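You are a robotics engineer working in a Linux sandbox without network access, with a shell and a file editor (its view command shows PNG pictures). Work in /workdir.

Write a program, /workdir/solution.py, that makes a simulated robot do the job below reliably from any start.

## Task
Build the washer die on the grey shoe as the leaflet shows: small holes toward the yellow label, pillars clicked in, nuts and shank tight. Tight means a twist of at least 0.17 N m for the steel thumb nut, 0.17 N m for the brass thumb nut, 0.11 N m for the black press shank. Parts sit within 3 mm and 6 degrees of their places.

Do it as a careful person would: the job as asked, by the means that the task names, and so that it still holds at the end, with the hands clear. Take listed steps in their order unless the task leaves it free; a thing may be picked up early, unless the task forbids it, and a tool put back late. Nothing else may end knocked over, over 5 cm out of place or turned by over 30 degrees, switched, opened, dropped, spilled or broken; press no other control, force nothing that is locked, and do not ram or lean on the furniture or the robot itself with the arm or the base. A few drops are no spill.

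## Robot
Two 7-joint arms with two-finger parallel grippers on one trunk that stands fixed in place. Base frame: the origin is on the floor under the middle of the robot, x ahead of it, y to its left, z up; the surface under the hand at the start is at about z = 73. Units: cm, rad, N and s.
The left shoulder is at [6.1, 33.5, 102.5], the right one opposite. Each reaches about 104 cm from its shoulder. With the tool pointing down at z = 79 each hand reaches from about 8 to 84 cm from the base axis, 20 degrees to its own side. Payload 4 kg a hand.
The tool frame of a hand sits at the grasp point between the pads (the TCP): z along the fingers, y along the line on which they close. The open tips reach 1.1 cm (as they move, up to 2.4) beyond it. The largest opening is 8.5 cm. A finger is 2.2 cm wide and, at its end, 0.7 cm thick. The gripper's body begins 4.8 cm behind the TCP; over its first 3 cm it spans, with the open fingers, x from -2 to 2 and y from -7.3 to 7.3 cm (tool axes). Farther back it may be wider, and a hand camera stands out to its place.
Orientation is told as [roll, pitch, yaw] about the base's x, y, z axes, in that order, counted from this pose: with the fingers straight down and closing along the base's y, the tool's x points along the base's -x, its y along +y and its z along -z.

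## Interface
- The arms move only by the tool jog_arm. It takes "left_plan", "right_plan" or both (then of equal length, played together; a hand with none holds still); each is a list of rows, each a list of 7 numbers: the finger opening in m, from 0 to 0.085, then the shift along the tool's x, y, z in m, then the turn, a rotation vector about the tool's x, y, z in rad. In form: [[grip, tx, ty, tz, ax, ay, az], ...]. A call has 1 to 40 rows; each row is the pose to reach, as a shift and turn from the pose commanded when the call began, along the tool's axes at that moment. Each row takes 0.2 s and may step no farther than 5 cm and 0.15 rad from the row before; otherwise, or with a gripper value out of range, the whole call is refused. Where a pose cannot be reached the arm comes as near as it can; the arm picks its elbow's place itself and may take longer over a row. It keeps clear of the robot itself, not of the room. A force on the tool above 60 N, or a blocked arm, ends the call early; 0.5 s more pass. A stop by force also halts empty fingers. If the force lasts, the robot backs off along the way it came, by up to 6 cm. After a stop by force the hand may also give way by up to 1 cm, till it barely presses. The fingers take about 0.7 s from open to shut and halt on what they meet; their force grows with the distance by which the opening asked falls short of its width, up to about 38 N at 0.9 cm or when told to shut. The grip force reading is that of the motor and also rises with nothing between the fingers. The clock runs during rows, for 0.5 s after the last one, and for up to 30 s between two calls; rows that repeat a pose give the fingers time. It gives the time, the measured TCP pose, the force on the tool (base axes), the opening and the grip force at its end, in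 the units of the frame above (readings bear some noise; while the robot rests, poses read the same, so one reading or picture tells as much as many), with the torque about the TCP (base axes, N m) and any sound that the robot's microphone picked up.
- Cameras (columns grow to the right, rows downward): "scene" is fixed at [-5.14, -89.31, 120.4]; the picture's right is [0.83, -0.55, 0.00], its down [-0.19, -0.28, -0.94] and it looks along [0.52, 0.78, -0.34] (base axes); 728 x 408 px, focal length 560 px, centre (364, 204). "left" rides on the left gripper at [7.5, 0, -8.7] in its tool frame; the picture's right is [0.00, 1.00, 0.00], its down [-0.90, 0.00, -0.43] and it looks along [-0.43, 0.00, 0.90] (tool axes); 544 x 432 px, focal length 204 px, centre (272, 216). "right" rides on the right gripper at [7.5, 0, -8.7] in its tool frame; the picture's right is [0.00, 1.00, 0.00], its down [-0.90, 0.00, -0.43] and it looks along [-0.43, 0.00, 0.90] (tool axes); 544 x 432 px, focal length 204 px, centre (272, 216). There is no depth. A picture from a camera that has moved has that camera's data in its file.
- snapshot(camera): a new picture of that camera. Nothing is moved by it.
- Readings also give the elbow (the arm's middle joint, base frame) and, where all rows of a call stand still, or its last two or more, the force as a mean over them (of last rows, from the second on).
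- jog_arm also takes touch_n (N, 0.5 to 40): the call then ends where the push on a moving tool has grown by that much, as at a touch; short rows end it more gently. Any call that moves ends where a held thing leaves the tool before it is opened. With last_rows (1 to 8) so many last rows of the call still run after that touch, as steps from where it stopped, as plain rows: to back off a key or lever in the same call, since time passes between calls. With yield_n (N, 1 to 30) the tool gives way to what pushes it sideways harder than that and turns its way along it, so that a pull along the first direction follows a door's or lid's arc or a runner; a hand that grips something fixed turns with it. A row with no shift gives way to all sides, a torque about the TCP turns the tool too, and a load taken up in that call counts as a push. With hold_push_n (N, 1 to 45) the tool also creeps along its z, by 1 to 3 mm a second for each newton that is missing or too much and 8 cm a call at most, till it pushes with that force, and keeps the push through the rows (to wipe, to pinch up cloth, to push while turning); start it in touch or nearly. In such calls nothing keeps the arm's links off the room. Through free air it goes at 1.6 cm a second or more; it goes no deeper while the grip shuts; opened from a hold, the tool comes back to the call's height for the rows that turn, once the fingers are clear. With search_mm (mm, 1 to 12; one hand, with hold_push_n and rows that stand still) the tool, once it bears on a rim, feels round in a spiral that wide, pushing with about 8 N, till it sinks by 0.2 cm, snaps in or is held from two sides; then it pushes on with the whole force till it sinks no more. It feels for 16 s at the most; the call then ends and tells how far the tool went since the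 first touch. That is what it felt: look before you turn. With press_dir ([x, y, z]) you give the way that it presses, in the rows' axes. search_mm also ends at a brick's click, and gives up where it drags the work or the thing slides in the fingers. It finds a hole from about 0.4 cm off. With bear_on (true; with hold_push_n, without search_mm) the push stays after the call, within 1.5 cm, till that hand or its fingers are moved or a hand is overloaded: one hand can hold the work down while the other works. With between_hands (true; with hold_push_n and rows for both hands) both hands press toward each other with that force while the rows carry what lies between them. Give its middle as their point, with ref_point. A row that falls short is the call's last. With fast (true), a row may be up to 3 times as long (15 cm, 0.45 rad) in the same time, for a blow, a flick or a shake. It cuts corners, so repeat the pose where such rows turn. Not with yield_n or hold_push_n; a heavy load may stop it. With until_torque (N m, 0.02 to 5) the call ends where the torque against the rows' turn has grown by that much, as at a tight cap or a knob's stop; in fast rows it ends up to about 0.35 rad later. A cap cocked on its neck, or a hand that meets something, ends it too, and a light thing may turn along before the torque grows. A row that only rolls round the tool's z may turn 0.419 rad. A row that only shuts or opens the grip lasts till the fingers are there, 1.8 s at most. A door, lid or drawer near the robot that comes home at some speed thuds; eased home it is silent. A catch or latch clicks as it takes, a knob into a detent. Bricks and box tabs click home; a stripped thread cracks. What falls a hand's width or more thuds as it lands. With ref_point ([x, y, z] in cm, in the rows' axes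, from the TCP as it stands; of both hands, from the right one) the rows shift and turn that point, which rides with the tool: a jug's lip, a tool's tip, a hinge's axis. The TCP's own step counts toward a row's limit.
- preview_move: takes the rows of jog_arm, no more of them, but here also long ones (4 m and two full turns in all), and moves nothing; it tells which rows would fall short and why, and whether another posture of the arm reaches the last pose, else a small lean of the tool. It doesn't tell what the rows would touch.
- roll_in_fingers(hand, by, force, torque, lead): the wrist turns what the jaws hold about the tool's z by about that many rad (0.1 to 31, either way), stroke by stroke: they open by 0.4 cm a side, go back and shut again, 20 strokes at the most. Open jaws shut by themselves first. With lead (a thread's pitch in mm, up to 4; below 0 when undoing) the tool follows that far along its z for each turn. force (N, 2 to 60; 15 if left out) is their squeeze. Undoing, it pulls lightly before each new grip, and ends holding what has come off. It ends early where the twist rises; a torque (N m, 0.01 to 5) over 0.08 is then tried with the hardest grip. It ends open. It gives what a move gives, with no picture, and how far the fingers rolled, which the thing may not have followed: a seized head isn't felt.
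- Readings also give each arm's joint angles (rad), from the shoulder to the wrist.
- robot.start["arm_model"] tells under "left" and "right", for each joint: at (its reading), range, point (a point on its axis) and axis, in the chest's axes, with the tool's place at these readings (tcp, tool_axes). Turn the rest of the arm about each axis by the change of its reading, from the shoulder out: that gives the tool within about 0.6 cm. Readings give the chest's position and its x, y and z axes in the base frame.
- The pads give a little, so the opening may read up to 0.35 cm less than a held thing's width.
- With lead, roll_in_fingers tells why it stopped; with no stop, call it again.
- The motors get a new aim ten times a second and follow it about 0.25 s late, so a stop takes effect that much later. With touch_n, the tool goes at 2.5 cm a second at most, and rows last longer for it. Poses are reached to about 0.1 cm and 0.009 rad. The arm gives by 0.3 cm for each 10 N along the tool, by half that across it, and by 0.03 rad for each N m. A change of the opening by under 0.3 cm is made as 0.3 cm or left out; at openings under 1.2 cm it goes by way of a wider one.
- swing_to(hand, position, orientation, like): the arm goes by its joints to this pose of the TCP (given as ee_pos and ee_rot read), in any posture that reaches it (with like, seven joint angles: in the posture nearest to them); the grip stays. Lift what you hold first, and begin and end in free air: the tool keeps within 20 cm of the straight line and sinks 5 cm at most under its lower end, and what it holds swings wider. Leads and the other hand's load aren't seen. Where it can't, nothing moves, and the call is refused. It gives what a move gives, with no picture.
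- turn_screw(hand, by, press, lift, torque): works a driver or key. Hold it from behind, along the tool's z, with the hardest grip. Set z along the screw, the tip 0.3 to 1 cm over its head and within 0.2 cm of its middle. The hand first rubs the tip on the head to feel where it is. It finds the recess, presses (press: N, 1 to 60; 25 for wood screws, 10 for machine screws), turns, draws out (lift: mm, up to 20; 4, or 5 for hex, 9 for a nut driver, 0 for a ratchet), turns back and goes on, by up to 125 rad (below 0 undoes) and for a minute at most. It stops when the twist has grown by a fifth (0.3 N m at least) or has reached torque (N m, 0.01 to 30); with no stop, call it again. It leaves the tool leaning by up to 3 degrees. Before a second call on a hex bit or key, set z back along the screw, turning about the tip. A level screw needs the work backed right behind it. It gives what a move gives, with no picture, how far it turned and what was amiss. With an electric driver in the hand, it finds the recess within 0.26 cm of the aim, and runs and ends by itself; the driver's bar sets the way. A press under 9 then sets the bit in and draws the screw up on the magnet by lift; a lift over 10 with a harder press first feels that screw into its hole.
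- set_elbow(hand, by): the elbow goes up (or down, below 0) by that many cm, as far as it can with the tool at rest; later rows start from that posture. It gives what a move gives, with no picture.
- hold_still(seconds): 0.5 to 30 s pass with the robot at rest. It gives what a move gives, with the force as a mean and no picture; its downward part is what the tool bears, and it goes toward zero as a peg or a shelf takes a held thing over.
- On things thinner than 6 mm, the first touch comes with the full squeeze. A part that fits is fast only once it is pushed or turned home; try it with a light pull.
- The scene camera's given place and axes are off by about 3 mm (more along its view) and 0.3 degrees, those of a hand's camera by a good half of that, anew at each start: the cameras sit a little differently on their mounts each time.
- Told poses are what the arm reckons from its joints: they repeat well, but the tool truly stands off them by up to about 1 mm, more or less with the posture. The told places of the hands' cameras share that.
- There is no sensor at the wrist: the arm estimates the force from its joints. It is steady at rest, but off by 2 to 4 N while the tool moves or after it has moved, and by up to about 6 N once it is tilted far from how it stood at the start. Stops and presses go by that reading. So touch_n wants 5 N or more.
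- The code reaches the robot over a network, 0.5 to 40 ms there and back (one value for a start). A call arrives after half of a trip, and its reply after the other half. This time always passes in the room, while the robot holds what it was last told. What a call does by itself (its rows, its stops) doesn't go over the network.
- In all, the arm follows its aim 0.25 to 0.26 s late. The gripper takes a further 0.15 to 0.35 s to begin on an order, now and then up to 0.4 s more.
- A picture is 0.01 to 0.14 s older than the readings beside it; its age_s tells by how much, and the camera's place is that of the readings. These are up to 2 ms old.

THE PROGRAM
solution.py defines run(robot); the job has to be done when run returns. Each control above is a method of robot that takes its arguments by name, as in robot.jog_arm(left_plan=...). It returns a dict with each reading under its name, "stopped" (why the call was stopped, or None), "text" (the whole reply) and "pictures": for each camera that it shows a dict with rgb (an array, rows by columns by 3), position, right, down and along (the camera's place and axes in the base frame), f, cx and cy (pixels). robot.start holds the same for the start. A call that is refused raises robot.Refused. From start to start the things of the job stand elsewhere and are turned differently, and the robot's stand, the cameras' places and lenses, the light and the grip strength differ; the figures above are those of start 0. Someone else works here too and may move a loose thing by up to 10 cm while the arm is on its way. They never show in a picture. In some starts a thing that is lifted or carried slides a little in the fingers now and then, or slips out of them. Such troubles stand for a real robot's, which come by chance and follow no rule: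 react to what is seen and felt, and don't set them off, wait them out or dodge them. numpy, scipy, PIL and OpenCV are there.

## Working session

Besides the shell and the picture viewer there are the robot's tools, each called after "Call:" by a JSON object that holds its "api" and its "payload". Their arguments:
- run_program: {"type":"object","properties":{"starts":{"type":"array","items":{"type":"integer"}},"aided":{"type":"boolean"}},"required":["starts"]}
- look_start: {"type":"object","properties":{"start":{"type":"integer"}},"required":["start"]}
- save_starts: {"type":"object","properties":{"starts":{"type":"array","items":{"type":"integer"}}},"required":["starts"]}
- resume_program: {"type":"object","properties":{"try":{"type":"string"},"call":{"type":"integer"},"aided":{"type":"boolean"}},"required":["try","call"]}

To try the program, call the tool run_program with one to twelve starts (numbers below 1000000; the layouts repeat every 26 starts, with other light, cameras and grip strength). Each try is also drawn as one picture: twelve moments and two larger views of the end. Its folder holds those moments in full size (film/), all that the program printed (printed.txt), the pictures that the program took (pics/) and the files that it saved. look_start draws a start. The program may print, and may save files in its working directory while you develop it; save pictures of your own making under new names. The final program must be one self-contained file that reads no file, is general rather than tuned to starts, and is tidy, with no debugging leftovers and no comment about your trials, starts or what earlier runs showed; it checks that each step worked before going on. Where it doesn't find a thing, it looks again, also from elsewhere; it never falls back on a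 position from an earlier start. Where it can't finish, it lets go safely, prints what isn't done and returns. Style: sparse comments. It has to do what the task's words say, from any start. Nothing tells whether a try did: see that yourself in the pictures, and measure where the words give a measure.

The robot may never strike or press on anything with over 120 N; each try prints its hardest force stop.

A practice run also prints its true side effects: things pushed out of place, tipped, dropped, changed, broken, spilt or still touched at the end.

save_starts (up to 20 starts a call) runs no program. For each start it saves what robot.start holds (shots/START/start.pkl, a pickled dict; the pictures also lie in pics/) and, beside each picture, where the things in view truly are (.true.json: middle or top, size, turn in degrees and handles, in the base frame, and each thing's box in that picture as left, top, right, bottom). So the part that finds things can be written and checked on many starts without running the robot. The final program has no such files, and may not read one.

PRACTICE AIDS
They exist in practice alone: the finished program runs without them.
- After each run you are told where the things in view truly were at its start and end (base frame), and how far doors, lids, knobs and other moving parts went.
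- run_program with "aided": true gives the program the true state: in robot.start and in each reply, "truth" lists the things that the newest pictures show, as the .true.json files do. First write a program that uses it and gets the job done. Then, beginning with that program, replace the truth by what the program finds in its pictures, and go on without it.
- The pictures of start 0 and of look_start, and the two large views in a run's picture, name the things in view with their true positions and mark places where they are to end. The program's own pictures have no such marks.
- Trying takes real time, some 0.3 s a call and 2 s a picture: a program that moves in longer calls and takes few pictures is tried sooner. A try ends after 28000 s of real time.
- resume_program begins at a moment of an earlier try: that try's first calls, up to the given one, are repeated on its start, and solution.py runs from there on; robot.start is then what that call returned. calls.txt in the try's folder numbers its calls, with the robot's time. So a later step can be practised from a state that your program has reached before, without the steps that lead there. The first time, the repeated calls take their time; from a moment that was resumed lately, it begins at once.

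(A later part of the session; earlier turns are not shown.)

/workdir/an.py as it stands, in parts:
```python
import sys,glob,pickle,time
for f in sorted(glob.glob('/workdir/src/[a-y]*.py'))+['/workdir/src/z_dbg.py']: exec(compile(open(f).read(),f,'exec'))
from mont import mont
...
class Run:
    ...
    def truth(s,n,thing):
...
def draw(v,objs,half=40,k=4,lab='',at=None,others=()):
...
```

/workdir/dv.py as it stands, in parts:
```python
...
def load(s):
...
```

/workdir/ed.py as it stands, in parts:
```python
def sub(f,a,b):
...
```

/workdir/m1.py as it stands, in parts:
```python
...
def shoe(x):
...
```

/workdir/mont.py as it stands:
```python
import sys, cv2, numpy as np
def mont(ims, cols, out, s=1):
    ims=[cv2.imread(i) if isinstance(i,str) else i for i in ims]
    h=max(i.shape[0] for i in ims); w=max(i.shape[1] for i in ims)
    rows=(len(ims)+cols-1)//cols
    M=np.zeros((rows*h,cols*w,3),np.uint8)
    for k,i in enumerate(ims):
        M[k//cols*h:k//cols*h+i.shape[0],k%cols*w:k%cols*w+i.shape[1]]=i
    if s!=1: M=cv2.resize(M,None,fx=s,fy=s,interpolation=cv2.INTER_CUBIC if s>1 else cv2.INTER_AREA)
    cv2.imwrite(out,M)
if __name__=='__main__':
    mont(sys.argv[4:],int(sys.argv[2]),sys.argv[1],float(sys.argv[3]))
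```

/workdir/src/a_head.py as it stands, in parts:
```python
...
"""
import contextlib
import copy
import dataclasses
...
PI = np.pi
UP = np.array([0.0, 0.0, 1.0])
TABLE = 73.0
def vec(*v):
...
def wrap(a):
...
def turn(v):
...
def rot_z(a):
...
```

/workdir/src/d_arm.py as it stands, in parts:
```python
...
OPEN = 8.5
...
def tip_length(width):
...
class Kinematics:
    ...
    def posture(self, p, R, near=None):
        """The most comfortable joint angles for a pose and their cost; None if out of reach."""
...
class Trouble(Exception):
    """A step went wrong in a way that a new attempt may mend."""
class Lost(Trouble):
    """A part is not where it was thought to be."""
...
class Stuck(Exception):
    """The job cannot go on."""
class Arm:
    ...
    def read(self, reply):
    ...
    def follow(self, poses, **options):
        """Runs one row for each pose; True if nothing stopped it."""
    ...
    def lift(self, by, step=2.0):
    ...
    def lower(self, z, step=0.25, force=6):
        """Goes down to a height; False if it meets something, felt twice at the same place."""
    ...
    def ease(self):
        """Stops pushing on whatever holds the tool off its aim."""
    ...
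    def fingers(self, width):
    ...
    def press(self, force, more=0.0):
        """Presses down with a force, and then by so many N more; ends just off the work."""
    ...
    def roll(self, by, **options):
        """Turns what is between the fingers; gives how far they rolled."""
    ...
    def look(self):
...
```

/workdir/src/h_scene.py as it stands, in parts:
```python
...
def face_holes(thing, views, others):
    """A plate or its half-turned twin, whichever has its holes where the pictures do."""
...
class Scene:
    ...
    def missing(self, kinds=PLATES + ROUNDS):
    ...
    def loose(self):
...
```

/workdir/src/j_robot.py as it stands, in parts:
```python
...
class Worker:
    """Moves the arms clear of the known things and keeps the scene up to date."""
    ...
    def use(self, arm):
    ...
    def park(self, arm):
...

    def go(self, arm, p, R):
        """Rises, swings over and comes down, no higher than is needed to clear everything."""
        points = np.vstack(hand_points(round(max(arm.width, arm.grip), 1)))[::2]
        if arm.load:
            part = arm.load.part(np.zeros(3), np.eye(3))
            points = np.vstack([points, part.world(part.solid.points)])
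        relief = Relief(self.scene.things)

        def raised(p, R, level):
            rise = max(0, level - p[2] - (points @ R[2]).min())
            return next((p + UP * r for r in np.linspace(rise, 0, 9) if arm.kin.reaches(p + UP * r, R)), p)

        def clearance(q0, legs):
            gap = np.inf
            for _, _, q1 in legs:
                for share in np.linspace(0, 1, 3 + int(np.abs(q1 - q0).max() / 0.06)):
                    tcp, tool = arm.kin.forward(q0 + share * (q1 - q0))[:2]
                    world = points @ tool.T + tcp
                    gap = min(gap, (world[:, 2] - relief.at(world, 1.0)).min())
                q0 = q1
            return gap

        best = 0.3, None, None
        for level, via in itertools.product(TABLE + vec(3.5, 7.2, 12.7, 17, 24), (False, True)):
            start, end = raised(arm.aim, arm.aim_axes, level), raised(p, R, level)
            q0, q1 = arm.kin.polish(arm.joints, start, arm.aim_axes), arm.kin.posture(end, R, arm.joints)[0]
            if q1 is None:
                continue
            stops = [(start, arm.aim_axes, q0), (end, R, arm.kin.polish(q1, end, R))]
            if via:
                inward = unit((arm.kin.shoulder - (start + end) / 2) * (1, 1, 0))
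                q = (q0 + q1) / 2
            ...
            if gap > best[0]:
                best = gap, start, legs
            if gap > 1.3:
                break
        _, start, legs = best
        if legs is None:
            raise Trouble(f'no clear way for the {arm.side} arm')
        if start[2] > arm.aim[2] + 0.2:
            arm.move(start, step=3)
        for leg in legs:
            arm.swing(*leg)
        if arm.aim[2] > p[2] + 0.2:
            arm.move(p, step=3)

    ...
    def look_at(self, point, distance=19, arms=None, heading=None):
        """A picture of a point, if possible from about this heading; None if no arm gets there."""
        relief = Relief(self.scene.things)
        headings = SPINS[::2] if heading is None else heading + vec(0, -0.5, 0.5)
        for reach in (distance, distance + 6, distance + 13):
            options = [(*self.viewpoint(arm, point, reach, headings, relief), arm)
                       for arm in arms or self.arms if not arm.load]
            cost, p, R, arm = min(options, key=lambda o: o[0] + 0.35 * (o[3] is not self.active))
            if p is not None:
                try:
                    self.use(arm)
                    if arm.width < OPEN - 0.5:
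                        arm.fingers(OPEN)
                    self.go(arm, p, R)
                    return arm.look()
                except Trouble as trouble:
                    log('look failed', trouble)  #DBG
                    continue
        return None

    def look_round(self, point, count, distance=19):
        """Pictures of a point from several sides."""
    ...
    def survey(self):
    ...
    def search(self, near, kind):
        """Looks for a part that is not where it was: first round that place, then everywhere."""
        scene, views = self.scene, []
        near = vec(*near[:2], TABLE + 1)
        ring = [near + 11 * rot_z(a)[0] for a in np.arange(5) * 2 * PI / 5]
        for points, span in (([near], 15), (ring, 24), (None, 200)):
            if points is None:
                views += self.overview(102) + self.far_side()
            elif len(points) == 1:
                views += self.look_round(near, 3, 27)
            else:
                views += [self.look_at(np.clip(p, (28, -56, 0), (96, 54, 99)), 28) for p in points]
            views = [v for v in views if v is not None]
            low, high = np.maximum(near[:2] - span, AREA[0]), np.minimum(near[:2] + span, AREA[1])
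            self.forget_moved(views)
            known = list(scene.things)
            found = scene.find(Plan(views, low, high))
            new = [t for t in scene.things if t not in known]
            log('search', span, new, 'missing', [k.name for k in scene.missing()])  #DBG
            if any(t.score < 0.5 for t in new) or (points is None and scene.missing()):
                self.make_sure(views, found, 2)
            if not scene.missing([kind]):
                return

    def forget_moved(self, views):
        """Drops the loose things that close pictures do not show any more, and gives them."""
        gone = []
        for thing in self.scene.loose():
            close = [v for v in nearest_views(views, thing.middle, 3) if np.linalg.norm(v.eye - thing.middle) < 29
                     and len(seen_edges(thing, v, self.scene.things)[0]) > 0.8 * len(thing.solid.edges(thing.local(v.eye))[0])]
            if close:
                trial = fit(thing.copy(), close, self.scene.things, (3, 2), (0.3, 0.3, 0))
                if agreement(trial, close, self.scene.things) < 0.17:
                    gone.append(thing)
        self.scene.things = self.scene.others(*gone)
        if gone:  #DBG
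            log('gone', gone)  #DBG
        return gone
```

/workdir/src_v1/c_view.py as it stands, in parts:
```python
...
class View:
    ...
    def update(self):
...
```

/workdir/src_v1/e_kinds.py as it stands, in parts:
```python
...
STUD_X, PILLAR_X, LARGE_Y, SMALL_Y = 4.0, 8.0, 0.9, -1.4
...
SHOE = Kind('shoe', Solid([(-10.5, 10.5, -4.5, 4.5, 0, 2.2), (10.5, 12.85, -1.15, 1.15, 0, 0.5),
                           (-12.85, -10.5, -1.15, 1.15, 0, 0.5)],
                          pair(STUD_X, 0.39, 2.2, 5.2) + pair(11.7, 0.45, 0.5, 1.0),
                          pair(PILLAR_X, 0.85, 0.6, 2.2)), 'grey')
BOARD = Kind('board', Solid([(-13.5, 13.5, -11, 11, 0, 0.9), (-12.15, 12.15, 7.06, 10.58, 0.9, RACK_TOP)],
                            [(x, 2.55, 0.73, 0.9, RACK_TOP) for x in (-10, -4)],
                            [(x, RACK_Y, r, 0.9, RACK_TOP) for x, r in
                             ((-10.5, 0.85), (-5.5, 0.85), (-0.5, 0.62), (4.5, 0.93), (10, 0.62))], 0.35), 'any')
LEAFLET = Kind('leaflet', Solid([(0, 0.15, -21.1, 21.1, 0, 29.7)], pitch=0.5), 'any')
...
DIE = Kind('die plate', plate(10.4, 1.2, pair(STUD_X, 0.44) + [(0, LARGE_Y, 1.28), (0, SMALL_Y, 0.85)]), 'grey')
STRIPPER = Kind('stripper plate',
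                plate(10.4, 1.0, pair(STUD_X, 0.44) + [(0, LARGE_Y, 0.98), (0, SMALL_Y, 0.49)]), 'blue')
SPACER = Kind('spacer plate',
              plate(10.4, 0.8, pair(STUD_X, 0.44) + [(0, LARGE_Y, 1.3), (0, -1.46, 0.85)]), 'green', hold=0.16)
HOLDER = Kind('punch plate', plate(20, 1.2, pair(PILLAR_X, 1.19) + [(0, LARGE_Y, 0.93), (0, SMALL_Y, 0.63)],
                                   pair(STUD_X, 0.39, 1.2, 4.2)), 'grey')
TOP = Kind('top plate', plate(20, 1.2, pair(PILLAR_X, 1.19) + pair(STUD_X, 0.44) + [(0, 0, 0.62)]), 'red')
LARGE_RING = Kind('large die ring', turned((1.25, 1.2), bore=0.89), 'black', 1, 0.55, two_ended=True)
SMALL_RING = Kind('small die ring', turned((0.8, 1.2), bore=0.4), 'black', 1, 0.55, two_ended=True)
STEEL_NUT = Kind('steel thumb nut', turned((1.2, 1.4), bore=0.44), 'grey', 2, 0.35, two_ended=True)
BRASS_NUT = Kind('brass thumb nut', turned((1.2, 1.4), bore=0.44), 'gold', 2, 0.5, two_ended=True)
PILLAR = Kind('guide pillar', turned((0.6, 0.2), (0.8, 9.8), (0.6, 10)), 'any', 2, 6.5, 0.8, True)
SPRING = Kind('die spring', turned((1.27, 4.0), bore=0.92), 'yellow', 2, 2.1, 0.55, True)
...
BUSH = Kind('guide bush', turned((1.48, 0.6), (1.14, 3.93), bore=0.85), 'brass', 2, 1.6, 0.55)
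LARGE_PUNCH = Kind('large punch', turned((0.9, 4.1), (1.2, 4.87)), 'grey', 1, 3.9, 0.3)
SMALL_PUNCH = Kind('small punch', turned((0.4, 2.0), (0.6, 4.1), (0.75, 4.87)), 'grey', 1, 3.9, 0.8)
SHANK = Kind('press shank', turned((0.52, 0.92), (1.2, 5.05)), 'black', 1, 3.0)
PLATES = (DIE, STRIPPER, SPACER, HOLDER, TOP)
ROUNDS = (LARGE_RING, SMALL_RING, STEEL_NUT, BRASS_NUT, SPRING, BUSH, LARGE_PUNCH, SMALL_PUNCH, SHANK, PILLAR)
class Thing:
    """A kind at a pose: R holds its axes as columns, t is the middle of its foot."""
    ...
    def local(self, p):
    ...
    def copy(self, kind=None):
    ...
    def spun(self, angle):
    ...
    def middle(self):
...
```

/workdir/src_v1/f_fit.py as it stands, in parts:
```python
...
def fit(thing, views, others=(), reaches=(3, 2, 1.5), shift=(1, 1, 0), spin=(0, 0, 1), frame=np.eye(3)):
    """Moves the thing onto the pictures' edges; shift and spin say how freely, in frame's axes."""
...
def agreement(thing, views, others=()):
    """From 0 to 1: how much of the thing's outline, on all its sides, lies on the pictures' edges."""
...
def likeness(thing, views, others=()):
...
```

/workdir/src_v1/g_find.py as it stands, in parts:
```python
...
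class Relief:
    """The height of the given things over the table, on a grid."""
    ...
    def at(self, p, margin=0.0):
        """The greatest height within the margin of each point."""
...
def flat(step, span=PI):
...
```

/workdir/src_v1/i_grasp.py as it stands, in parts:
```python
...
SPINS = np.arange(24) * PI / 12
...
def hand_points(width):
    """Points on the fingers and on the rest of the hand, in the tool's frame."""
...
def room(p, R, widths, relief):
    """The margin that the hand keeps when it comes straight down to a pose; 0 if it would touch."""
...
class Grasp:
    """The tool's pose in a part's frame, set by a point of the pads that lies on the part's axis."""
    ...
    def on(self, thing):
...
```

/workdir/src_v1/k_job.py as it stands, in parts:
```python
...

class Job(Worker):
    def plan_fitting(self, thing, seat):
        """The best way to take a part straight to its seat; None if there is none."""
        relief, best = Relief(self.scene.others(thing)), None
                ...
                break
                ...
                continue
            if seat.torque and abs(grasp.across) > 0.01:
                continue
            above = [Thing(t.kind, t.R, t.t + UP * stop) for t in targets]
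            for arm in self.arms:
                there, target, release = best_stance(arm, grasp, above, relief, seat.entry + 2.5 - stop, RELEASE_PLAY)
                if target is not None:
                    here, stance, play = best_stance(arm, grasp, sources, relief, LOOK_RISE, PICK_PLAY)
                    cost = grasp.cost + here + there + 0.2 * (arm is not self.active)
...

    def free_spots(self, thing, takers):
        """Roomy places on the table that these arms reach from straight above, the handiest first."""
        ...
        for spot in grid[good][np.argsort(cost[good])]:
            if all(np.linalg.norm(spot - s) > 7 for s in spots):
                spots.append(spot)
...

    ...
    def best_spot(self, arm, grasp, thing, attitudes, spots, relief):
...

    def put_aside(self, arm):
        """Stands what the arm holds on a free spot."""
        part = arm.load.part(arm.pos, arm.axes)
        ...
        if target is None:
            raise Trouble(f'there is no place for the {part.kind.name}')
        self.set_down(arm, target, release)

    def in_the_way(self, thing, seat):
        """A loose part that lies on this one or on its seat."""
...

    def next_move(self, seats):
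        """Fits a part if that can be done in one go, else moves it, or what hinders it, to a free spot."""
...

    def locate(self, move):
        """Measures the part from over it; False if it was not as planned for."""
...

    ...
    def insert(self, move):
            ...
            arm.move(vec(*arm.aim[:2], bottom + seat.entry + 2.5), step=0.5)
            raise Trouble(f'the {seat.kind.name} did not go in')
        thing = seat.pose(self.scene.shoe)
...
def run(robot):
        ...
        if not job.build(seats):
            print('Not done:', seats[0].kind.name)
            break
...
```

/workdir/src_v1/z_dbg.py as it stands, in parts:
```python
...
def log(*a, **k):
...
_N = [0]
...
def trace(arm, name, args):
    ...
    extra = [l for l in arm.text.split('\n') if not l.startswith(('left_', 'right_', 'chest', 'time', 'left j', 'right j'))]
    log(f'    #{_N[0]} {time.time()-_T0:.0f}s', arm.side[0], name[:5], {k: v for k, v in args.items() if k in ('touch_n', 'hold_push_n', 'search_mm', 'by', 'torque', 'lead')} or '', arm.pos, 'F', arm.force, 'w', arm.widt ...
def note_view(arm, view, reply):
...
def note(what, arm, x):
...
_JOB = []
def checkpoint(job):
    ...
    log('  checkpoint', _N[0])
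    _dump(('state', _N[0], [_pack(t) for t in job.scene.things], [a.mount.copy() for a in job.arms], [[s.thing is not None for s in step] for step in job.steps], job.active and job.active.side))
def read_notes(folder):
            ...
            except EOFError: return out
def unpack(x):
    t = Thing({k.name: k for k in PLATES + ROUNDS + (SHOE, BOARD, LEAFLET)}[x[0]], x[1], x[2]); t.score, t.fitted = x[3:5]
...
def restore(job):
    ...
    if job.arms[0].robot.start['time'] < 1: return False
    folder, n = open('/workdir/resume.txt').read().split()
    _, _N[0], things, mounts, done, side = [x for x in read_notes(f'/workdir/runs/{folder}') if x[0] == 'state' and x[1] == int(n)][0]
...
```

```bash
cd /workdir && python3 - <<'EOF'
from ed import sub
sub('j_robot.py','''    def go(self, arm, p, R):
        """Rises, swings over and comes down, no higher than is needed to clear everything."""
        points = np.vstack(hand_points(round(max(arm.width, arm.grip), 1)))[::2]
        if arm.load:
            part = arm.load.part(np.zeros(3), np.eye(3))
            points = np.vstack([points, part.world(part.solid.points)])
        relief = Relief(self.scene.things)
''','''    def outline(self, arm, width=0.0):
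        """Points on the hand and its load, in the tool's frame."""
        points = np.vstack(hand_points(round(max(arm.width, arm.grip, width), 1)))[::2]
        if arm.load:
            part = arm.load.part(np.zeros(3), np.eye(3))
            points = np.vstack([points, part.world(part.solid.points)])
        return points

    def shortfall(self, points, p, R, gap):
        """How much higher these points of a tool have to be to keep a gap over everything."""
        world = points @ R.T + p
        return max(0.0, (Relief(self.scene.things).at(world, 0.6) + gap - world[:, 2]).max())

    def open_hand(self, arm, width=OPEN):
        """Sets the empty fingers, first rising as far as they need for it."""
        if abs(arm.width - width) > 0.5:
            points = np.vstack([self.outline(arm), self.outline(arm, width)])
            rise = self.shortfall(points, arm.pos, arm.axes, 0.6)
            if rise:
                arm.lift(rise + 0.2)
            arm.fingers(width)

    def go(self, arm, p, R):
        """Rises, swings over and comes down, no higher than is needed to clear everything."""
        points, relief = self.outline(arm), Relief(self.scene.things)
        unseen = [k for k in self.scene.missing() if not (arm.load and arm.load.kind is k)]
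        levels = [z for z in (3.5, 7.2, 12.7, 17, 24) if all(z > k.height + 1.5 for k in unseen)]
''')
sub('j_robot.py','itertools.product(TABLE + vec(3.5, 7.2, 12.7, 17, 24), (False, True))','itertools.product(TABLE + vec(*levels), (False, True))')
sub('j_robot.py','''                    if arm.width < OPEN - 0.5:
                        arm.fingers(OPEN)
''','''                    self.open_hand(arm)
''')
sub('j_robot.py','''            self.use(arm)
            sign = arm.kin.sign''','''            self.use(arm)
            self.open_hand(arm)
            sign = arm.kin.sign''')
sub('j_robot.py','''                       for arm in arms or self.arms if not arm.load]''','''                       for arm in arms or self.arms]''')
sub('j_robot.py','''            arm.move(start, step=3)
''','''            arm.lift(start[2] - arm.pos[2], 3)
''')

s=open('src/k_job.py').read()
plan=s[s.index('class Job(Worker):'):s.index('    def locate(self, move):')]
head='''# ---------------------------------------------------------------- planning

@dataclasses.dataclass(eq=False)
class Seat:
    """A part's place in the shoe's frame, and how the part gets there."""

    kind: Kind
    x: float
    y: float
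    z: float
    entry: float  # how far over its place the part first meets the work
    base: Kind = SHOE  # what it is lined up with
    rim: float = 0.0  # a surface that the fingers must stay above
    catch: float = 0.0  # how far over its place a thread or a snap holds it up
    push: float = 0.0
    torque: float = 0.0
    pitch: float = 1.25
    thing: Thing = None
    done: bool = False

    def pose(self, shoe):
        return Thing(self.kind, shoe.R, shoe.world(vec(self.x, self.y, self.z)))

    def stop(self, grasp):
        """How far over its place the part has to be let go."""
        return max(0.0, self.rim + 0.12 - self.z - grasp.low)


def leaflet_steps():
    def both(kind, x, *args, **options):
        return [Seat(kind, side * x, 0, *args, **options) for side in (1, -1)]

    return [[Seat(DIE, 0, 0, 2.2, 3.1)],
            [Seat(LARGE_RING, 0, LARGE_Y, 2.2, 1.2, DIE, rim=3.4, push=12)],
            [Seat(SMALL_RING, 0, SMALL_Y, 2.2, 1.2, DIE, rim=3.4, push=12)],
            [Seat(STRIPPER, 0, 0, 3.4, 1.9)],
            both(STEEL_NUT, STUD_X, 4.4, 1.0, catch=0.75, torque=0.24),
            both(PILLAR, PILLAR_X, 0.6, 1.6, catch=0.13, push=45),
            both(SPRING, PILLAR_X, 2.2, 8.4),
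            both(BUSH, PILLAR_X, 6.2, 4.4),
            [Seat(HOLDER, 0, 0, 6.8, 3.35)],
            [Seat(LARGE_PUNCH, 0, LARGE_Y, 3.9, 4.1, HOLDER, rim=8.0)],
            [Seat(SMALL_PUNCH, 0, SMALL_Y, 3.9, 4.1, HOLDER, rim=8.0)],
            [Seat(SPACER, 0, 0, 8.0, 3.0, HOLDER)],
            [Seat(TOP, 0, 0, 8.8, 2.2, HOLDER)],
            both(BRASS_NUT, STUD_X, 10.0, 1.0, TOP, catch=0.75, torque=0.24),
            [Seat(SHANK, 0, 0, 9.08, 0.92, TOP, catch=0.47, torque=0.16, pitch=1.5)]]


@dataclasses.dataclass
class Move:
    cost: float
    arm: Arm
    grasp: Grasp
    thing: Thing
    stance: Thing
    play: float
    target: Thing
    release: float
    seat: Seat = None


LOOK_RISE = 6.5
HOVER = 2.5
PICK_PLAY = (1.8, 1.1, 0.6)
RELEASE_PLAY = (0.9, 0.5)


'''
open('src/k_job.py','w').write(head+plan.replace('class Job(Worker):\n','''class Planner(Worker):
    """Chooses which arm takes which part, how, and where to."""

    def __init__(self, robot):
        super().__init__(robot)
        self.shunned = []

''')+'\n')
import os; os.rename('src/k_job.py','src/k_plan.py')
sub('k_plan.py','''            if seat.torque and abs(grasp.across) > 0.01:
''','''            if seat.torque and (grasp.across or grasp.low < 0.3):
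''')
sub('k_plan.py','''seat.entry + 2.5 - stop, RELEASE_PLAY)
                if target is not None:
''','''seat.entry + HOVER - stop, RELEASE_PLAY)
                if target is not None:
                    target = Thing(target.kind, target.R, target.t - UP * stop)
''')
sub('k_plan.py','''            if all(np.linalg.norm(spot - s) > 7 for s in spots):''','''            if all(np.linalg.norm(spot - s) > 7 for s in spots + self.shunned):''')
s=open('src/k_plan.py').read()
i=s.index('    def put_aside'); j=s.index('    def in_the_way')
open('src/k_plan.py','w').write(s[:i]+s[j:])
sub('e_kinds.py',"'grey', 2, 0.35, two_ended","'grey', 2, 0.45, two_ended")
EOF
cat > src/l_job.py <<'EOF'
# ---------------------------------------------------------------- the job

def spiral(n):
    """The nth shift (x, y, turn) of a search that starts dense and widens."""
    r = 0.035 * np.sqrt(n) * (1 + (n / 25) ** 2)
    return r * vec(np.cos(2.4 * n), np.sin(2.4 * n), np.sin(1.3 * n) / 12)


def apart(a, b):
    """The most that a point of a part moves between two poses."""
    return np.linalg.norm(a.world(a.solid.points) - b.world(a.solid.points), axis=1).max()


def held_pose(part, view, axes, pads):
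    """Fits a part that is held between pads: as it was taken, or slid and swung between them."""
    snug = fit(part.copy(), [view], (), (5, 3, 2, 1.5), (0.3, 0.1, 0), (0, 0, 0.004 * (not part.kind.round)), axes)
    best = snug
    best.score = agreement(snug, [view]) + (0.12 if part.kind.round else 0.04)
    swing = min(0.2, 0.6 / part.solid.radius)
    for angle, slide in itertools.product((0, swing, -swing), (0, 0.6)):
        R = turn(axes[:, 1] * angle)
        trial = Thing(part.kind, R @ part.R, pads + R @ (part.t - pads) - UP * slide)
        fit(trial, [view], (), (6, 4, 3, 2, 1.5), (0.3, 0.1, 0.3), (0.002, 0.06, 0.004), axes)
        trial.score = agreement(trial, [view])
        if trial.score > best.score and apart(trial, snug) > 0.18:
            best = trial
    return best


class Job(Planner):
    def __init__(self, robot):
        super().__init__(robot)
        self.steps = leaflet_steps()
        self.lost = []

    def locate(self, move):
        """Measures the part from over it; False if the plan has to be made anew."""
        arm, thing, scene = move.arm, move.thing, self.scene
        others, views = scene.others(thing), [arm.look()]
        seen = fit(move.stance.copy(), views, others, (8, 5, 3, 2, 1.5))
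        seen.score = likeness(seen, views, others)
        log('  seen', seen, 'moved', seen.middle - thing.middle)  #DBG
        note('pick', arm, seen)  #DBG
        if seen.score < 0.22 or np.linalg.norm(seen.middle - thing.middle) > 0.7:
            scene.things.remove(thing)
            raise Lost('is not where it was', thing.kind, thing.middle)
        if not thing.kind.round and thing.kind is not TOP:
            twin = face_holes(seen, views, others)
            if twin is not seen:
                thing.R, thing.t = twin.R, twin.t
                return False
        move.stance = seen
        gone = [t for t in self.forget_moved(views, thing) if np.linalg.norm(t.middle - thing.middle) < 18]
        self.lost += [(t.middle, t.kind) for t in gone]
        return not gone

    def pick(self, move):
        arm, grasp, scene = move.arm, move.grasp, self.scene
        self.use(arm)
        p, R = grasp.on(move.stance)
        self.open_hand(arm, min(OPEN, grasp.width + 4))
        self.go(arm, p + UP * LOOK_RISE, R)
        if not self.locate(move):
            return False
        p, R = grasp.on(move.stance)
        top = move.thing.world(move.thing.solid.points)[:, 2].max()
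        tips = p[2] + (hand_points(round(grasp.width, 1))[0] @ R[2]).min()
        arm.move(p + UP * min(LOOK_RISE, top + 0.7 - tips), R, grip=grasp.width + move.play, rest=2)
        scene.things.remove(move.thing)
        if not arm.lower(p[2], 0.4):
            arm.lift(5)
            raise Lost('could not be reached', grasp.kind, p)
        arm.fingers(0)
        if abs(arm.width - grasp.width) > 0.4:
            arm.fingers(max(arm.width, grasp.width) + move.play)
            arm.lift(5)
            raise Lost('was not between the fingers', grasp.kind, p)
        arm.load = copy.copy(grasp)
        arm.load.t = grasp.t + grasp.R @ ((arm.pos - p) @ R * (1, 0, 1))
        log('  gripped', arm.width, 'off', (arm.pos - p) @ R)  #DBG
        arm.lift(2.5, 0.7)
        return True

    def regard(self, arm, view, least):
        """Corrects where the load is thought to sit in the fingers; gives by how much."""
        part = arm.load.part(arm.pos, arm.axes)
        seen = held_pose(part, view, arm.axes, arm.pos + arm.axes[:, 2] * (tip_length(arm.width) - 0.5))
        moved = apart(seen, part)
        log('  held: moved', moved, (seen.middle - part.middle) @ arm.axes, 'spin', np.degrees(Rotation.from_matrix(seen.R @ part.R.T).as_rotvec() @ arm.axes), 'score', seen.score)  #DBG
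        note('hold', arm, seen)  #DBG
        if moved < least or seen.score < 0.3:
            return 0.0
        arm.load.R, arm.load.t = seen.R.T @ arm.axes, seen.local(arm.pos)
        return moved

    def let_go(self, arm, thing, play):
        arm.ease()
        width, arm.load = arm.width, None
        self.scene.things.append(thing)
        arm.fingers(min(width, 2 * thing.solid.rods[:, 2].max()) + play if thing.kind.round else width + play)
        tips = arm.pos[2] + (hand_points(round(arm.width, 1))[0] @ arm.axes[2]).min()
        arm.lift(max(0, thing.world(thing.solid.points)[:, 2].max() - tips) + 2, 1)

    def set_down(self, arm, target, release):
        p, R = arm.load.on(target)
        self.go(arm, p + UP * 3, R)
        if self.regard(arm, arm.look(), 0.3):
            p, R = arm.load.on(target)
            arm.move(p + UP * 3, R)
        if arm.lower(p[2] + 0.5, 0.4):
            arm.lower(p[2] - 0.35, 0.1, 5)
        log('  set', target.kind.name, arm.pos - p)  #DBG
        if arm.pos[2] > p[2] + 1.3:
            self.shunned.append(vec(*target.middle[:2], TABLE))
            raise Trouble('the spot is not free')
        thing = Thing(target.kind, target.R, target.t + (arm.pos - p) * (1, 1, 0))
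        thing.score = 1
        self.let_go(arm, thing, release)

    def put_aside(self, arm):
        """Stands what the arm holds on a free spot."""
        part = arm.load.part(arm.pos, arm.axes)
        spots, relief = self.free_spots(part, [arm]), Relief(self.scene.things)
        for attitudes in (flat(15, 2 * PI), [R @ part.R for R in flat(15, 2 * PI)]):
            _, target, release = self.best_spot(arm, arm.load, part, attitudes, spots, relief)
            if target is not None:
                return self.set_down(arm, target, release)
        raise Stuck(f'there is no place for the {part.kind.name}')

    def take_aim(self, arm, seat, target):
        """Measures the load and the work in one picture; gives the load's place as seen from there."""
        p, R = arm.load.on(target)
        p = p + UP * (seat.entry + HOVER)
        if not seat.kind.round:
            side = self.scene.shoe.R[:, 1]
            p += 6 * side * np.sign(side @ (arm.kin.shoulder - p))
            p += UP * self.shortfall(self.outline(arm), p, R, 1.5)
        self.go(arm, p, R)
        view = arm.look()
        moved = self.regard(arm, view, 0.12 if seat.kind.round else 0)
        if seat.torque and moved > 0.2:
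            raise Trouble(f'the {seat.kind.name} is off the middle of the fingers')
        base = next(t for t in self.scene.things if t.kind is seat.base)
        others = self.scene.others(base) + [arm.load.part(arm.pos, arm.axes)]
        seen = fit(base.copy(), [view], others, (3, 2, 1.5, 1.5), (0.15, 0.15, 0), (0, 0, 0.003))
        log('  base: moved', seen.t - base.t, 'yaw', np.degrees(seen.yaw - base.yaw), 'agr', agreement(seen, [view], others))  #DBG
        if agreement(seen, [view], others) > 0.3:
            target = Thing(target.kind, seen.R @ base.R.T @ target.R, seen.world(base.local(target.t)))
        return target

    def feel_in(self, arm, seat, target):
        """Lowers the load to where it can be let go, hopping round about where it is caught; False if it stays so."""
        def pose(shift, height):
            p, R = arm.load.on(target.spun(shift[2] * (not kind.round)))
            return p + vec(*shift[:2], height), R

        def left():
            part = arm.load.part(arm.pos, arm.axes)
            return part.t[2] - target.t[2] + (not kind.round) * 0.7 * part.solid.radius * abs(part.R[2, 0])

        kind, goal = seat.kind, max(seat.catch, seat.stop(arm.load))
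        centre, hops = np.zeros(3), 0
        arm.move(*pose(centre, seat.entry + HOVER), rest=1)
        arm.lower(pose(centre, seat.entry + 0.25)[0][2], 0.3)
        centre[2] = wrap(target.yaw - arm.load.part(arm.pos, arm.axes).yaw)
        shift, level = centre, left()
        for _ in range(90):
            inside = level < seat.entry - (0.4 if kind.round else 1.2)
            if hops:
                lifted, shift = pose(shift, level + 0.18), centre + spiral(hops)
                arm.follow([lifted] * 2 + [pose(shift, level + h) for h in (0.18, 0.18, -0.06, -0.3, -0.3)])
            elif inside and kind.round:
                arm.lower(pose(shift, goal - 0.2)[0][2])
            else:
                arm.move(*pose(shift, max(goal - 0.2, level - (0.7 if inside else 0.32))), step=0.16, rest=1)
            if not kind.round or hops % 8 == 7:
                self.regard(arm, arm.look(), 0.3 if kind.round else 0.15)
            height = left()
            log('  feel', hops, 'left', height, 'xy', (arm.pos - pose(np.zeros(3), 0)[0])[:2], 'yaw', np.degrees(wrap(arm.load.part(arm.pos, arm.axes).yaw - target.yaw)))  #DBG
            if height < goal + (min(0.16, 0.09 + 0.015 * hops) if seat.torque or seat.rim else 0.2):
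                return True
            if height < level - 0.13:
                level, centre, hops = height, shift, 0
                continue
            level, hops = level if hops else height, hops + 1
            if hops > 5 and not seat.torque and level < min(goal + 1.0, seat.entry - 0.5):
                arm.move(*pose(centre, level - 1.0), step=0.2, rest=2)
                return True
            if hops > 30:
                break
        arm.move(*pose(centre, level + 0.2), step=0.2)
        arm.lift(seat.entry + HOVER - level, 0.4)
        return False

    def insert(self, move):
        arm, seat = move.arm, move.seat
        arm.clicks = 0
        if not any(self.feel_in(arm, seat, self.take_aim(arm, seat, move.target)) for _ in range(2)):
            for below in self.steps[max(0, [seat in step for step in self.steps].index(True) - 1)]:
                below.done = below.done and below.kind is PILLAR
            raise Trouble(f'the {seat.kind.name} did not go in')
        thing = seat.pose(self.scene.shoe)
        thing.fitted = True
        tight = not seat.torque or self.tighten(arm, seat)
        self.let_go(arm, thing, move.release)
        seat.thing = thing
        if not tight:
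            self.unseat(seat, 'did not come tight')

    def tighten(self, arm, seat):
        """Screws the load home; True if the twist rose to the torque after the whole thread."""
        arm.load, thread, rolled = None, 2 * PI * 10 * seat.catch / seat.pitch, 0.0
        for _ in range(9):
            rolled += arm.roll(30, lead=seat.pitch, torque=seat.torque)
            if 'rose to the torque' in arm.text:
                if rolled > 0.65 * thread:
                    probe(arm, seat)  #DBG
                    return True
                rolled -= arm.roll(-rolled - 1, lead=-seat.pitch, force=40)
            elif rolled > thread + 45:
                break
        return False

    def push(self, thing, force, more=0.0):
        """Presses on a part's top with the shut finger tips; gives its height over its place before and after."""
        p, relief = thing.world(UP * (thing.kind.height + tip_length(0))), Relief(self.scene.things)
        options = [(arm.kin.posture(p + UP * 2, R, arm.joints)[1] + (arm is not self.active), arm, R)
                   for arm in self.arms for R in map(tool_axes, SPINS) if room(p + UP * 0.3, R, (0,), relief)]
        cost, arm, R = min(options, key=lambda o: o[0], default=(np.inf, None, None))
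        if cost == np.inf:
            raise Stuck(f'the fingers cannot press on the {thing.kind.name}')
        self.use(arm)
        self.open_hand(arm, 0)
        self.go(arm, p + UP * 2, R)
        arm.lower(p[2] - 0.5, 0.2)
        before = arm.pos[2] - p[2]
        arm.press(force, more)
        arm.lower(p[2] - 0.5, 0.2)
        after = arm.pos[2] - p[2]
        log('  pushed', before, after)  #DBG
        arm.lift(3)
        return before, after

    def sits(self, thing, views):
        """Whether the pictures show the part in its place."""
        others = self.scene.others(thing)
        seen = fit(thing.copy(), views, others, (4, 3, 2, 1.5), (0.08, 0.08, 0.3), (0.05, 0.05, 0.01))
        score = max(agreement(seen, [v], others) for v in views) if views else 0
        log('  sits', thing.kind.name, seen.middle - thing.middle, 'tilt', np.degrees(seen.tilt), 'agr', score)  #DBG
        return score > 0.3 and np.linalg.norm(seen.middle - thing.middle) < 0.28 and seen.tilt < 0.1

    def secure(self, seat):
        """Presses a part home if it needs that, and checks it."""
        thing = seat.thing
        if thing.kind is PILLAR:
            for more in (0, 8, 8):
                before, after = self.push(thing, seat.push, more)
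                if any(arm.clicks for arm in self.arms) or (after < 0.1 and before - after > 0.08):
                    break
            else:
                self.unseat(seat, 'did not click in')
        elif seat.push and self.push(thing, seat.push)[1] > 0.25:
            self.unseat(seat, 'stands proud')
        self.open_hand(self.active)
        view = self.active.look()
        note('seated', self.active, thing)  #DBG
        if not self.sits(thing, [view]) and not self.sits(thing, self.look_round(thing.middle, 3)):
            self.unseat(seat, 'is not in its place')
        seat.done = True

    def unseat(self, seat, why):
        thing, seat.thing = seat.thing, None
        self.scene.things.remove(thing)
        raise Lost(why, thing.kind, thing.middle)

    def advance(self, seats):
        """Does the next thing that these seats need."""
        kind = seats[0].kind
        if self.active.load:
            self.put_aside(self.active)
        elif self.lost:
            self.search(*self.lost.pop())
        elif any(seat.thing for seat in seats):
            self.secure(next(seat for seat in seats if seat.thing))
        elif not any(t.kind is kind for t in self.scene.loose()):
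            self.search(self.scene.shoe.t, kind)
            if not any(t.kind is kind for t in self.scene.loose()):
                raise Stuck(f'the {kind.name} was not found')
        else:
            move = self.next_move(seats)
            if move is None:
                raise Stuck(f'there is no way to take the {kind.name}')
            log('MOVE', move.thing, move.arm.side, 'seat' if move.seat else move.target, 'cost', move.cost, 'slant', move.grasp.slant, 'across', move.grasp.across, 'low', move.grasp.low, 'play', move.play)  #DBG
            if self.pick(move):
                if move.seat:
                    self.insert(move)
                else:
                    self.set_down(move.arm, move.target, move.release)

    def build(self):
        self.survey()
        log('SCENE', *self.scene.things, sep='\n  ')  #DBG
        turns = collections.Counter()
        while todo := [seat for step in self.steps for seat in step if not seat.done]:
            checkpoint(self)  #DBG
            kind = todo[0].kind
            turns[kind] += 1
            if turns[kind] > 18 * kind.count:
                raise Stuck(f'the {kind.name} went wrong too often')
            try:
                self.advance([seat for seat in todo if seat.kind is kind])
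            except Lost as lost:
                log('LOST', lost)  #DBG
                self.lost.append((lost.near, lost.kind))
            except Trouble as trouble:
                log('TROUBLE', trouble)  #DBG
                continue

    def clear_away(self):
        for arm in sorted(self.arms, key=lambda a: a is not self.active):
            for _ in range(3):
                with contextlib.suppress(Trouble, Stuck):
                    if arm.load:
                        self.put_aside(arm)
            with contextlib.suppress(Trouble):
                self.park(arm)


def run(robot):
    job = Job(robot)
    try:
        job.build()
    except (Trouble, Stuck) as trouble:
        print('Stopped:', trouble)
    finally:
        job.clear_away()
    undone = [seat.kind.name for step in job.steps for seat in step if not seat.done]
    print('Not done: ' + ', '.join(undone) if undone else 'The die is built.')
EOF
python3 - <<'EOF'
import os; os.chdir('/workdir')
from ed import sub
sub('a_head.py',"import contextlib\n","import collections\nimport contextlib\n")
sub('j_robot.py','def forget_moved(self, views):','def forget_moved(self, views, keep=None):')
sub('j_robot.py','            if close:\n','            if close and thing is not keep:\n')
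s=open('src/z_dbg.py').read()
s=s.replace("arm.pos, 'F', arm.force, 'w', arm.width, arm.squeeze,","arm.pos, 'F', arm.extra[0], 'T', arm.extra[1], 'w', arm.width, 't', round(arm.extra[3]),")
s=s.replace("[[s.thing is not None for s in step] for step in job.steps], job.active and job.active.side))","[[(s.thing is not None, s.done) for s in step] for step in job.steps], job.active and job.active.side, [(a.aim, a.aim_axes, a.grip, a.clicks, a.load and dict(vars(a.load), kind=a.load.kind.name)) for a in job.arms], [(p, k.name) for p, k in job.lost]))")
i=s.index('def unpack')
s=s[:i]+'''_K = {k.name: k for k in PLATES + ROUNDS + (SHOE, BOARD, LEAFLET)}
def unpack(x):
    t = Thing(_K[x[0]], x[1], x[2]); t.score, t.fitted = x[3:5]
    return t
def restore(job):
    _JOB[:] = [job]
    if job.arms[0].robot.start['time'] < 1: return False
    folder, n = open('/workdir/resume.txt').read().split()
    _, _N[0], things, mounts, done, side, arms, lost = [x for x in read_notes(f'/workdir/runs/{folder}') if x[0] == 'state' and x[1] == int(n)][0]
    job.scene.things = [unpack(t) for t in things]; job.scene.shoe, job.scene.board = job.scene.things[:2]
    job.lost = [(p, _K[k]) for p, k in lost]
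    for a, m, st in zip(job.arms, mounts, arms):
        a.mount += m; a.aim, a.aim_axes, a.grip, a.clicks = st[:4]
        if st[4]:
            a.load = Grasp.__new__(Grasp); vars(a.load).update(st[4], kind=_K[st[4]['kind']])
        if a.side == side: job.active = a
    fitted = [t for t in job.scene.things if t.fitted]
    for step, d in zip(job.steps, done):
        for s, (x, s.done) in zip(step, d):
            if x: s.thing = min((t for t in fitted if t.kind is s.kind), key=lambda t: np.linalg.norm(t.t - s.pose(job.scene.shoe).t))
    return True
_survey = Worker.survey
Worker.survey = lambda job: restore(job) or _survey(job)
def probe(arm, seat):
    if seat.x < 0: return
    R, w = arm.aim_axes, arm.width
    arm.move(grip=0, rest=2); t0 = arm.extra[1].copy(); a0 = arm.axes
    n = 12
    arm.follow([(arm.aim, R @ rot_z(0.01 * k)) for k in range(1, n + 1)], until_torque=seat.torque * 0.75)
    log('  PROBE', seat.kind.name, 'turned', float(np.degrees(Rotation.from_matrix(a0.T @ arm.axes).as_rotvec()[2])), 'torque', arm.extra[1] - t0, arm.stopped)
    arm.move(grip=w, rest=2)
'''
open('src/z_dbg.py','w').write(s)
EOF
cat > a9.py <<'EOF'
from an import *
ims=[]
for name in sys.argv[1:]:
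    r=Run(name)
    for x in r.notes:
        if x[0] in('hold','stuck'):
            th=unpack(x[6]); v=r.view(x[1],x[5]); R=x[4]; t0=time.time()
            h=held_pose(th,v,R,x[3]+R[:,2]*(tip_length(r.vn[x[1]][3])-.5))
            d=(h.middle-th.middle)@R; w=Rotation.from_matrix(h.R@th.R.T).as_rotvec()@R
            t=r.truth(x[1],th); e=(t['centre']-th.middle)@R if t else np.zeros(3)+9
            if abs(e).max()>2: e=e*np.nan
            print(name[-2:],x[1],x[0][0],x[2][0],th.kind.name[:11].ljust(11),'moved %.2f'%apart(h,th),'d',d,'true',e,t and t['tilt'],'spin',np.degrees(w).round(1),'agr %.2f'%h.score,'%.1fs'%(time.time()-t0))
EOF
python3 build.py && python3 a9.py 009_start9 009_start0 009_start8
```

```text
1965 lines
t9 122 h l die plate   moved 0.03 d [ 0.02 -0.02  0.  ] true [ 0.11 -0.02  0.  ] 0 spin [ 0. -0.  0.] agr 0.73 0.1s
t9 143 h r large die r moved 0.05 d [ 0.02 -0.05  0.  ] true [ 0.09  0.13 -0.06] 0 spin [-0. -0. -0.] agr 0.63 0.1s
t9 164 h r small die r moved 0.39 d [-0.17 -0.09  0.17] true [ 0.05  0.11 -0.01] 0 spin [ 0. -8.  0.] agr 0.41 0.1s
t9 185 h r stripper pl moved 0.06 d [-0.04 -0.04 -0.  ] true [ 0.   -0.13  0.02] 1 spin [ 0. -0.  0.] agr 0.76 0.1s
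t9 199 s r stripper pl moved 0.56 d [-0.3  -0.02 -0.09] true [-0.35 -0.12  0.01] 8 spin [ 0.  -4.  -0.2] agr 0.71 0.1s
t9 204 h r stripper pl moved 0.59 d [-0.34 -0.04 -0.01] true [-0.48 -0.01  0.02] 5 spin [ 0.  -4.8 -0.1] agr 0.77 0.1s
t9 221 h r stripper pl moved 0.07 d [-0.06 -0.03  0.  ] true [-0.04 -0.09  0.04] 0 spin [ 0.  -0.  -0.1] agr 0.78 0.1s
t9 235 s r stripper pl moved 0.07 d [-0.04 -0.03  0.  ] true [-0.05 -0.07  0.03] 2 spin [ 0.   0.  -0.2] agr 0.70 0.1s
t9 240 h r stripper pl moved 0.10 d [-0.09 -0.05  0.  ] true [ 0.01 -0.05 -0.07] 1 spin [-0.  0.  0.] agr 0.78 0.1s
t9 257 h r stripper pl moved 0.06 d [-0.04 -0.05 -0.  ] true [-0.01 -0.11 -0.03] 0 spin [ 0. -0. -0.] agr 0.77 0.1s
t9 271 s r stripper pl moved 0.23 d [-0.23 -0.04 -0.  ] true [-0.18 -0.09 -0.09] 3 spin [ 0. -0. -0.] agr 0.66 0.1s
t9 276 h r stripper pl moved 0.22 d [-0.2  -0.08 -0.  ] true [-0.07 -0.05 -0.13] 1 spin [-0. -0. -0.] agr 0.73 0.1s
t9 292 h r stripper pl moved 0.04 d [-0.04 -0.01 -0.  ] true [-0.02 -0.08  0.06] 0 spin [ 0. -0.  0.] agr 0.78 0.1s
t9 306 s r stripper pl moved 0.09 d [-0.06 -0.05  0.  ] true [-0.04 -0.09 -0.01] 3 spin [ 0.   0.  -0.1] agr 0.70 0.1s
t9 311 h r stripper pl moved 0.06 d [-0.04 -0.04  0.  ] true [-0.08 -0.05 -0.03] 0 spin [ 0. -0.  0.] agr 0.79 0.1s
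t9 327 h r stripper pl moved 0.04 d [-0.04 -0.01  0.  ] true [-0.06 -0.08  0.04] 0 spin [ 0. -0. -0.] agr 0.77 0.1s
t9 341 s r stripper pl moved 0.06 d [-0.04 -0.02  0.  ] true [-0.05 -0.06  0.02] 2 spin [ 0.   0.  -0.2] agr 0.71 0.1s
t9 346 h r stripper pl moved 0.06 d [-0.03 -0.05  0.  ] true [ 0.15 -0.05 -0.01] 1 spin [ 0.   0.  -0.1] agr 0.78 0.1s
t9 362 h r stripper pl moved 0.05 d [-0.03 -0.03 -0.  ] true [-0.04 -0.1  -0.02] 0 spin [ 0. -0. -0.] agr 0.79 0.1s
t9 376 s r stripper pl moved 0.08 d [-0.03 -0.07 -0.  ] true [-0.08 -0.12  0.01] 1 spin [ 0. -0. -0.] agr 0.73 0.1s
t9 381 h r stripper pl moved 0.10 d [-0.06 -0.08 -0.  ] true [ 0.14 -0.   -0.01] 1 spin [-0. -0. -0.] agr 0.78 0.1s
t0 119 h r die plate   moved 0.05 d [0.04 0.02 0.  ] true [-0.01  0.08  0.03] 0 spin [-0.   0.   0.1] agr 0.69 0.1s
t0 139 h r large die r moved 0.02 d [ 0.02 -0.01  0.  ] true [-0.02  0.01 -0.01] 1 spin [-0. -0. -0.] agr 0.61 0.1s
t0 160 h r small die r moved 0.31 d [-0.13 -0.    0.15] true [ 0.06  0.   -0.05] 0 spin [-0.  -6.8 -0. ] agr 0.40 0.1s
t0 182 h l stripper pl moved 0.04 d [-0.04  0.01 -0.  ] true [-0.    0.01 -0.02] 0 spin [ 0.  -0.   0.1] agr 0.80 0.1s
t0 211 h r steel thumb moved 0.04 d [-0.04 -0.01  0.  ] true [0.01 0.05 0.02] 0 spin [-0. -0. -0.] agr 0.92 0.1s
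t0 248 h r steel thumb moved 0.01 d [-0.01 -0.    0.  ] true [nan nan nan] 0 spin [-0. -0. -0.] agr 0.49 0.1s
t0 271 h r guide pilla moved 0.06 d [-0.06 -0.02 -0.  ] true [nan nan nan] 0 spin [ 0.  0. -0.] agr 0.40 0.1s
t0 295 h r guide pilla moved 0.18 d [-0.18 -0.03 -0.  ] true [-0.19 -0.05  0.03] 0 spin [ 0.  0. -0.] agr 0.84 0.1s
t0 319 h r die spring  moved 0.16 d [-0.16 -0.01 -0.  ] true [ 0.01  0.01 -0.02] 0 spin [0. 0. 0.] agr 0.57 0.1s
t0 338 h r die spring  moved 0.49 d [-0.3   0.01  0.18] true [-0.12 -0.04  0.02] 0 spin [ 0.  -3.4  0. ] agr 0.61 0.1s
t0 358 h r guide bush  moved 0.64 d [-0.16  0.05  0.35] true [ 0.02  0.06 -0.03] 0 spin [-0.   7.1  0. ] agr 0.53 0.1s
t0 379 h l guide bush  moved 0.01 d [ 0.01  0.   -0.  ] true [ 0.09  0.   -0.03] 1 spin [-0.  0.  0.] agr 0.66 0.1s
t0 395 h l punch plate moved 0.07 d [-0.06 -0.    0.  ] true [-0.09  0.    0.02] 0 spin [ 0.  -0.  -0.1] agr 0.69 0.1s
t0 410 s l punch plate moved 0.75 d [ 0.06 -0.01 -0.13] true [-0.01 -0.03 -0.06] 5 spin [ 0.  -3.5  0.1] agr 0.63 0.1s
t8 121 h l die plate   moved 0.03 d [ 0.01 -0.03  0.  ] true [-0.02 -0.04 -0.  ] 0 spin [ 0. -0.  0.] agr 0.63 0.1s
t8 145 h r large die r moved 0.03 d [-0.03 -0.    0.  ] true [ 0.04  0.08 -0.04] 0 spin [ 0.  0. -0.] agr 0.73 0.1s
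t8 161 h r large die r moved 0.05 d [ 0.05 -0.    0.  ] true [ 0.04 -0.06 -0.02] 0 spin [-0. -0. -0.] agr 0.57 0.1s
t8 183 h r small die r moved 0.11 d [-0.1   0.04  0.  ] true [-0.11 -0.04 -0.03] 0 spin [-0.  0.  0.] agr 0.49 0.1s
t8 198 h r small die r moved 0.60 d [-0.2  -0.02  0.41] true [ 0.03 -0.01 -0.04] 0 spin [ 0. -8. -0.] agr 0.40 0.1s
t8 234 h l stripper pl moved 0.05 d [-0.05  0.01 -0.  ] true [-0.03  0.04 -0.05] 0 spin [ 0.  -0.   0.1] agr 0.71 0.1s
t8 253 h r steel thumb moved 0.01 d [-0.   -0.01  0.  ] true [ 0.01  0.01 -0.03] 1 spin [-0. -0. -0.] agr 0.66 0.1s
t8 276 h r steel thumb moved 0.06 d [-0.04 -0.04  0.  ] true [nan nan nan] 0 spin [ 0.  0. -0.] agr 0.64 0.1s
t8 291 h r steel thumb moved 0.07 d [-0.06 -0.05  0.  ] true [nan nan nan] 0 spin [-0.  0. -0.] agr 0.76 0.1s
t8 314 h r guide pilla moved 0.16 d [ 0.16 -0.02 -0.  ] true [ 0.31  0.05 -0.06] 0 spin [-0.  0.  0.] agr 0.55 0.1s
t8 328 s r guide pilla moved 0.34 d [-0.03 -0.03 -0.1 ] true [ 0.25  0.06 -0.12] 0 spin [-0.  -3.5  0. ] agr 0.46 0.1s
t8 334 h r guide pilla moved 0.45 d [ 0.05 -0.01 -0.  ] true [ 0.24 -0.   -0.08] 1 spin [-0.   4.5  0. ] agr 0.48 0.1s
t8 349 h r guide pilla moved 0.09 d [-0.09  0.01 -0.  ] true [-0.06  0.11  0.03] 1 spin [0. 0. 0.] agr 0.72 0.1s
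t8 374 h r guide pilla moved 0.11 d [-0.11 -0.01  0.  ] true [nan nan nan] 0 spin [ 0. -0. -0.] agr 0.62 0.1s
t8 397 h r die spring  moved 0.63 d [-0.17 -0.04  0.27] true [-0.09  0.01  0.03] 0 spin [ 0.  -7.7 -0. ] agr 0.63 0.1s
t8 413 h r die spring  moved 0.06 d [-0.06  0.02  0.  ] true [ 0.03 -0.06 -0.02] 0 spin [ 0. -0.  0.] agr 0.69 0.1s
t8 430 h r guide bush  moved 0.62 d [-0.24  0.    0.42] true [0.08 0.04 0.  ] 0 spin [-0.   3.9  0. ] agr 0.72 0.1s
t8 448 h r guide bush  moved 0.26 d [-0.04 -0.03  0.11] true [ 0.05 -0.05 -0.03] 0 spin [ 0.   3.7 -0. ] agr 0.79 0.1s
t8 467 h l guide bush  moved 0.04 d [-0.04  0.01  0.  ] true [0.02 0.04 0.01] 0 spin [-0.  0.  0.] agr 0.75 0.1s
t8 485 h l punch plate moved 0.02 d [-0.01 -0.01  0.  ] true [ 0.01  0.01 -0.01] 0 spin [ 0. -0.  0.] agr 0.64 0.1s
t8 501 h l punch plate moved 0.02 d [-0.01  0.01  0.  ] true [ 0.03 -0.06 -0.03] 0 spin [ 0. -0.  0.] agr 0.65 0.1s
t8 524 h r large punch moved 0.07 d [ 0.07 -0.02  0.  ] true [ 0.1  -0.01 -0.08] 0 spin [-0. -0.  0.] agr 0.62 0.1s
t8 539 h r large punch moved 0.85 d [0.36 0.   0.08] true [-0.   -0.01 -0.04] 0 spin [-0.  10.6  0. ] agr 0.52 0.1s
t8 557 h r small punch moved 0.05 d [-0.05 -0.01  0.  ] true [ 0.   -0.04  0.05] 1 spin [-0. -0. -0.] agr 0.58 0.1s
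t8 575 h r spacer plat moved 0.04 d [-0.03 -0.03  0.  ] true [-0.06  0.07 -0.06] 0 spin [-0.  0. -0.] agr 0.77 0.1s
t8 595 h l top plate   moved 0.05 d [-0.01  0.03 -0.  ] true [-0.02  0.04 -0.01] 0 spin [-0.   0.  -0.1] agr 0.91 0.1s
t8 614 h l brass thumb moved 0.05 d [-0.02 -0.04  0.  ] true [nan nan nan] 0 spin [-0. -0. -0.] agr 0.71 0.1s
t8 644 h r brass thumb moved 0.05 d [ 0.03 -0.04  0.  ] true [-0.04  0.09 -0.  ] 0 spin [-0. -0. -0.] agr 0.69 0.1s
t8 675 h r press shank moved 0.67 d [ 0.08 -0.02  0.16] true [nan nan nan] None spin [ 0. 11. -0.] agr 0.55 0.1s
t8 690 h r press shank moved 0.04 d [ 0.03 -0.03  0.  ] true [nan nan nan] None spin [ 0. -0. -0.] agr 0.62 0.1s
```

```bash
cd /workdir && cat > a10.py <<'EOF'
from an import *
ims=[]
for name,ns in (('009_start8',(161,198,253,349,397,413,430,467,539,557,675,690)),):
    r=Run(name)
    for x in r.notes:
        if x[0] in('hold','stuck') and x[1] in ns:
            th=unpack(x[6]); v=r.view(x[1],x[5]); R=x[4]
            v.rgb=v.rgb.copy(); v.rgb[...,0][v.usable==0]//=2
            ims.append(draw(v,[th],55,3,str(x[1])))
mont(ims,4,'v/a.png')
EOF
python3 a10.py
```

```text
(no output)
```

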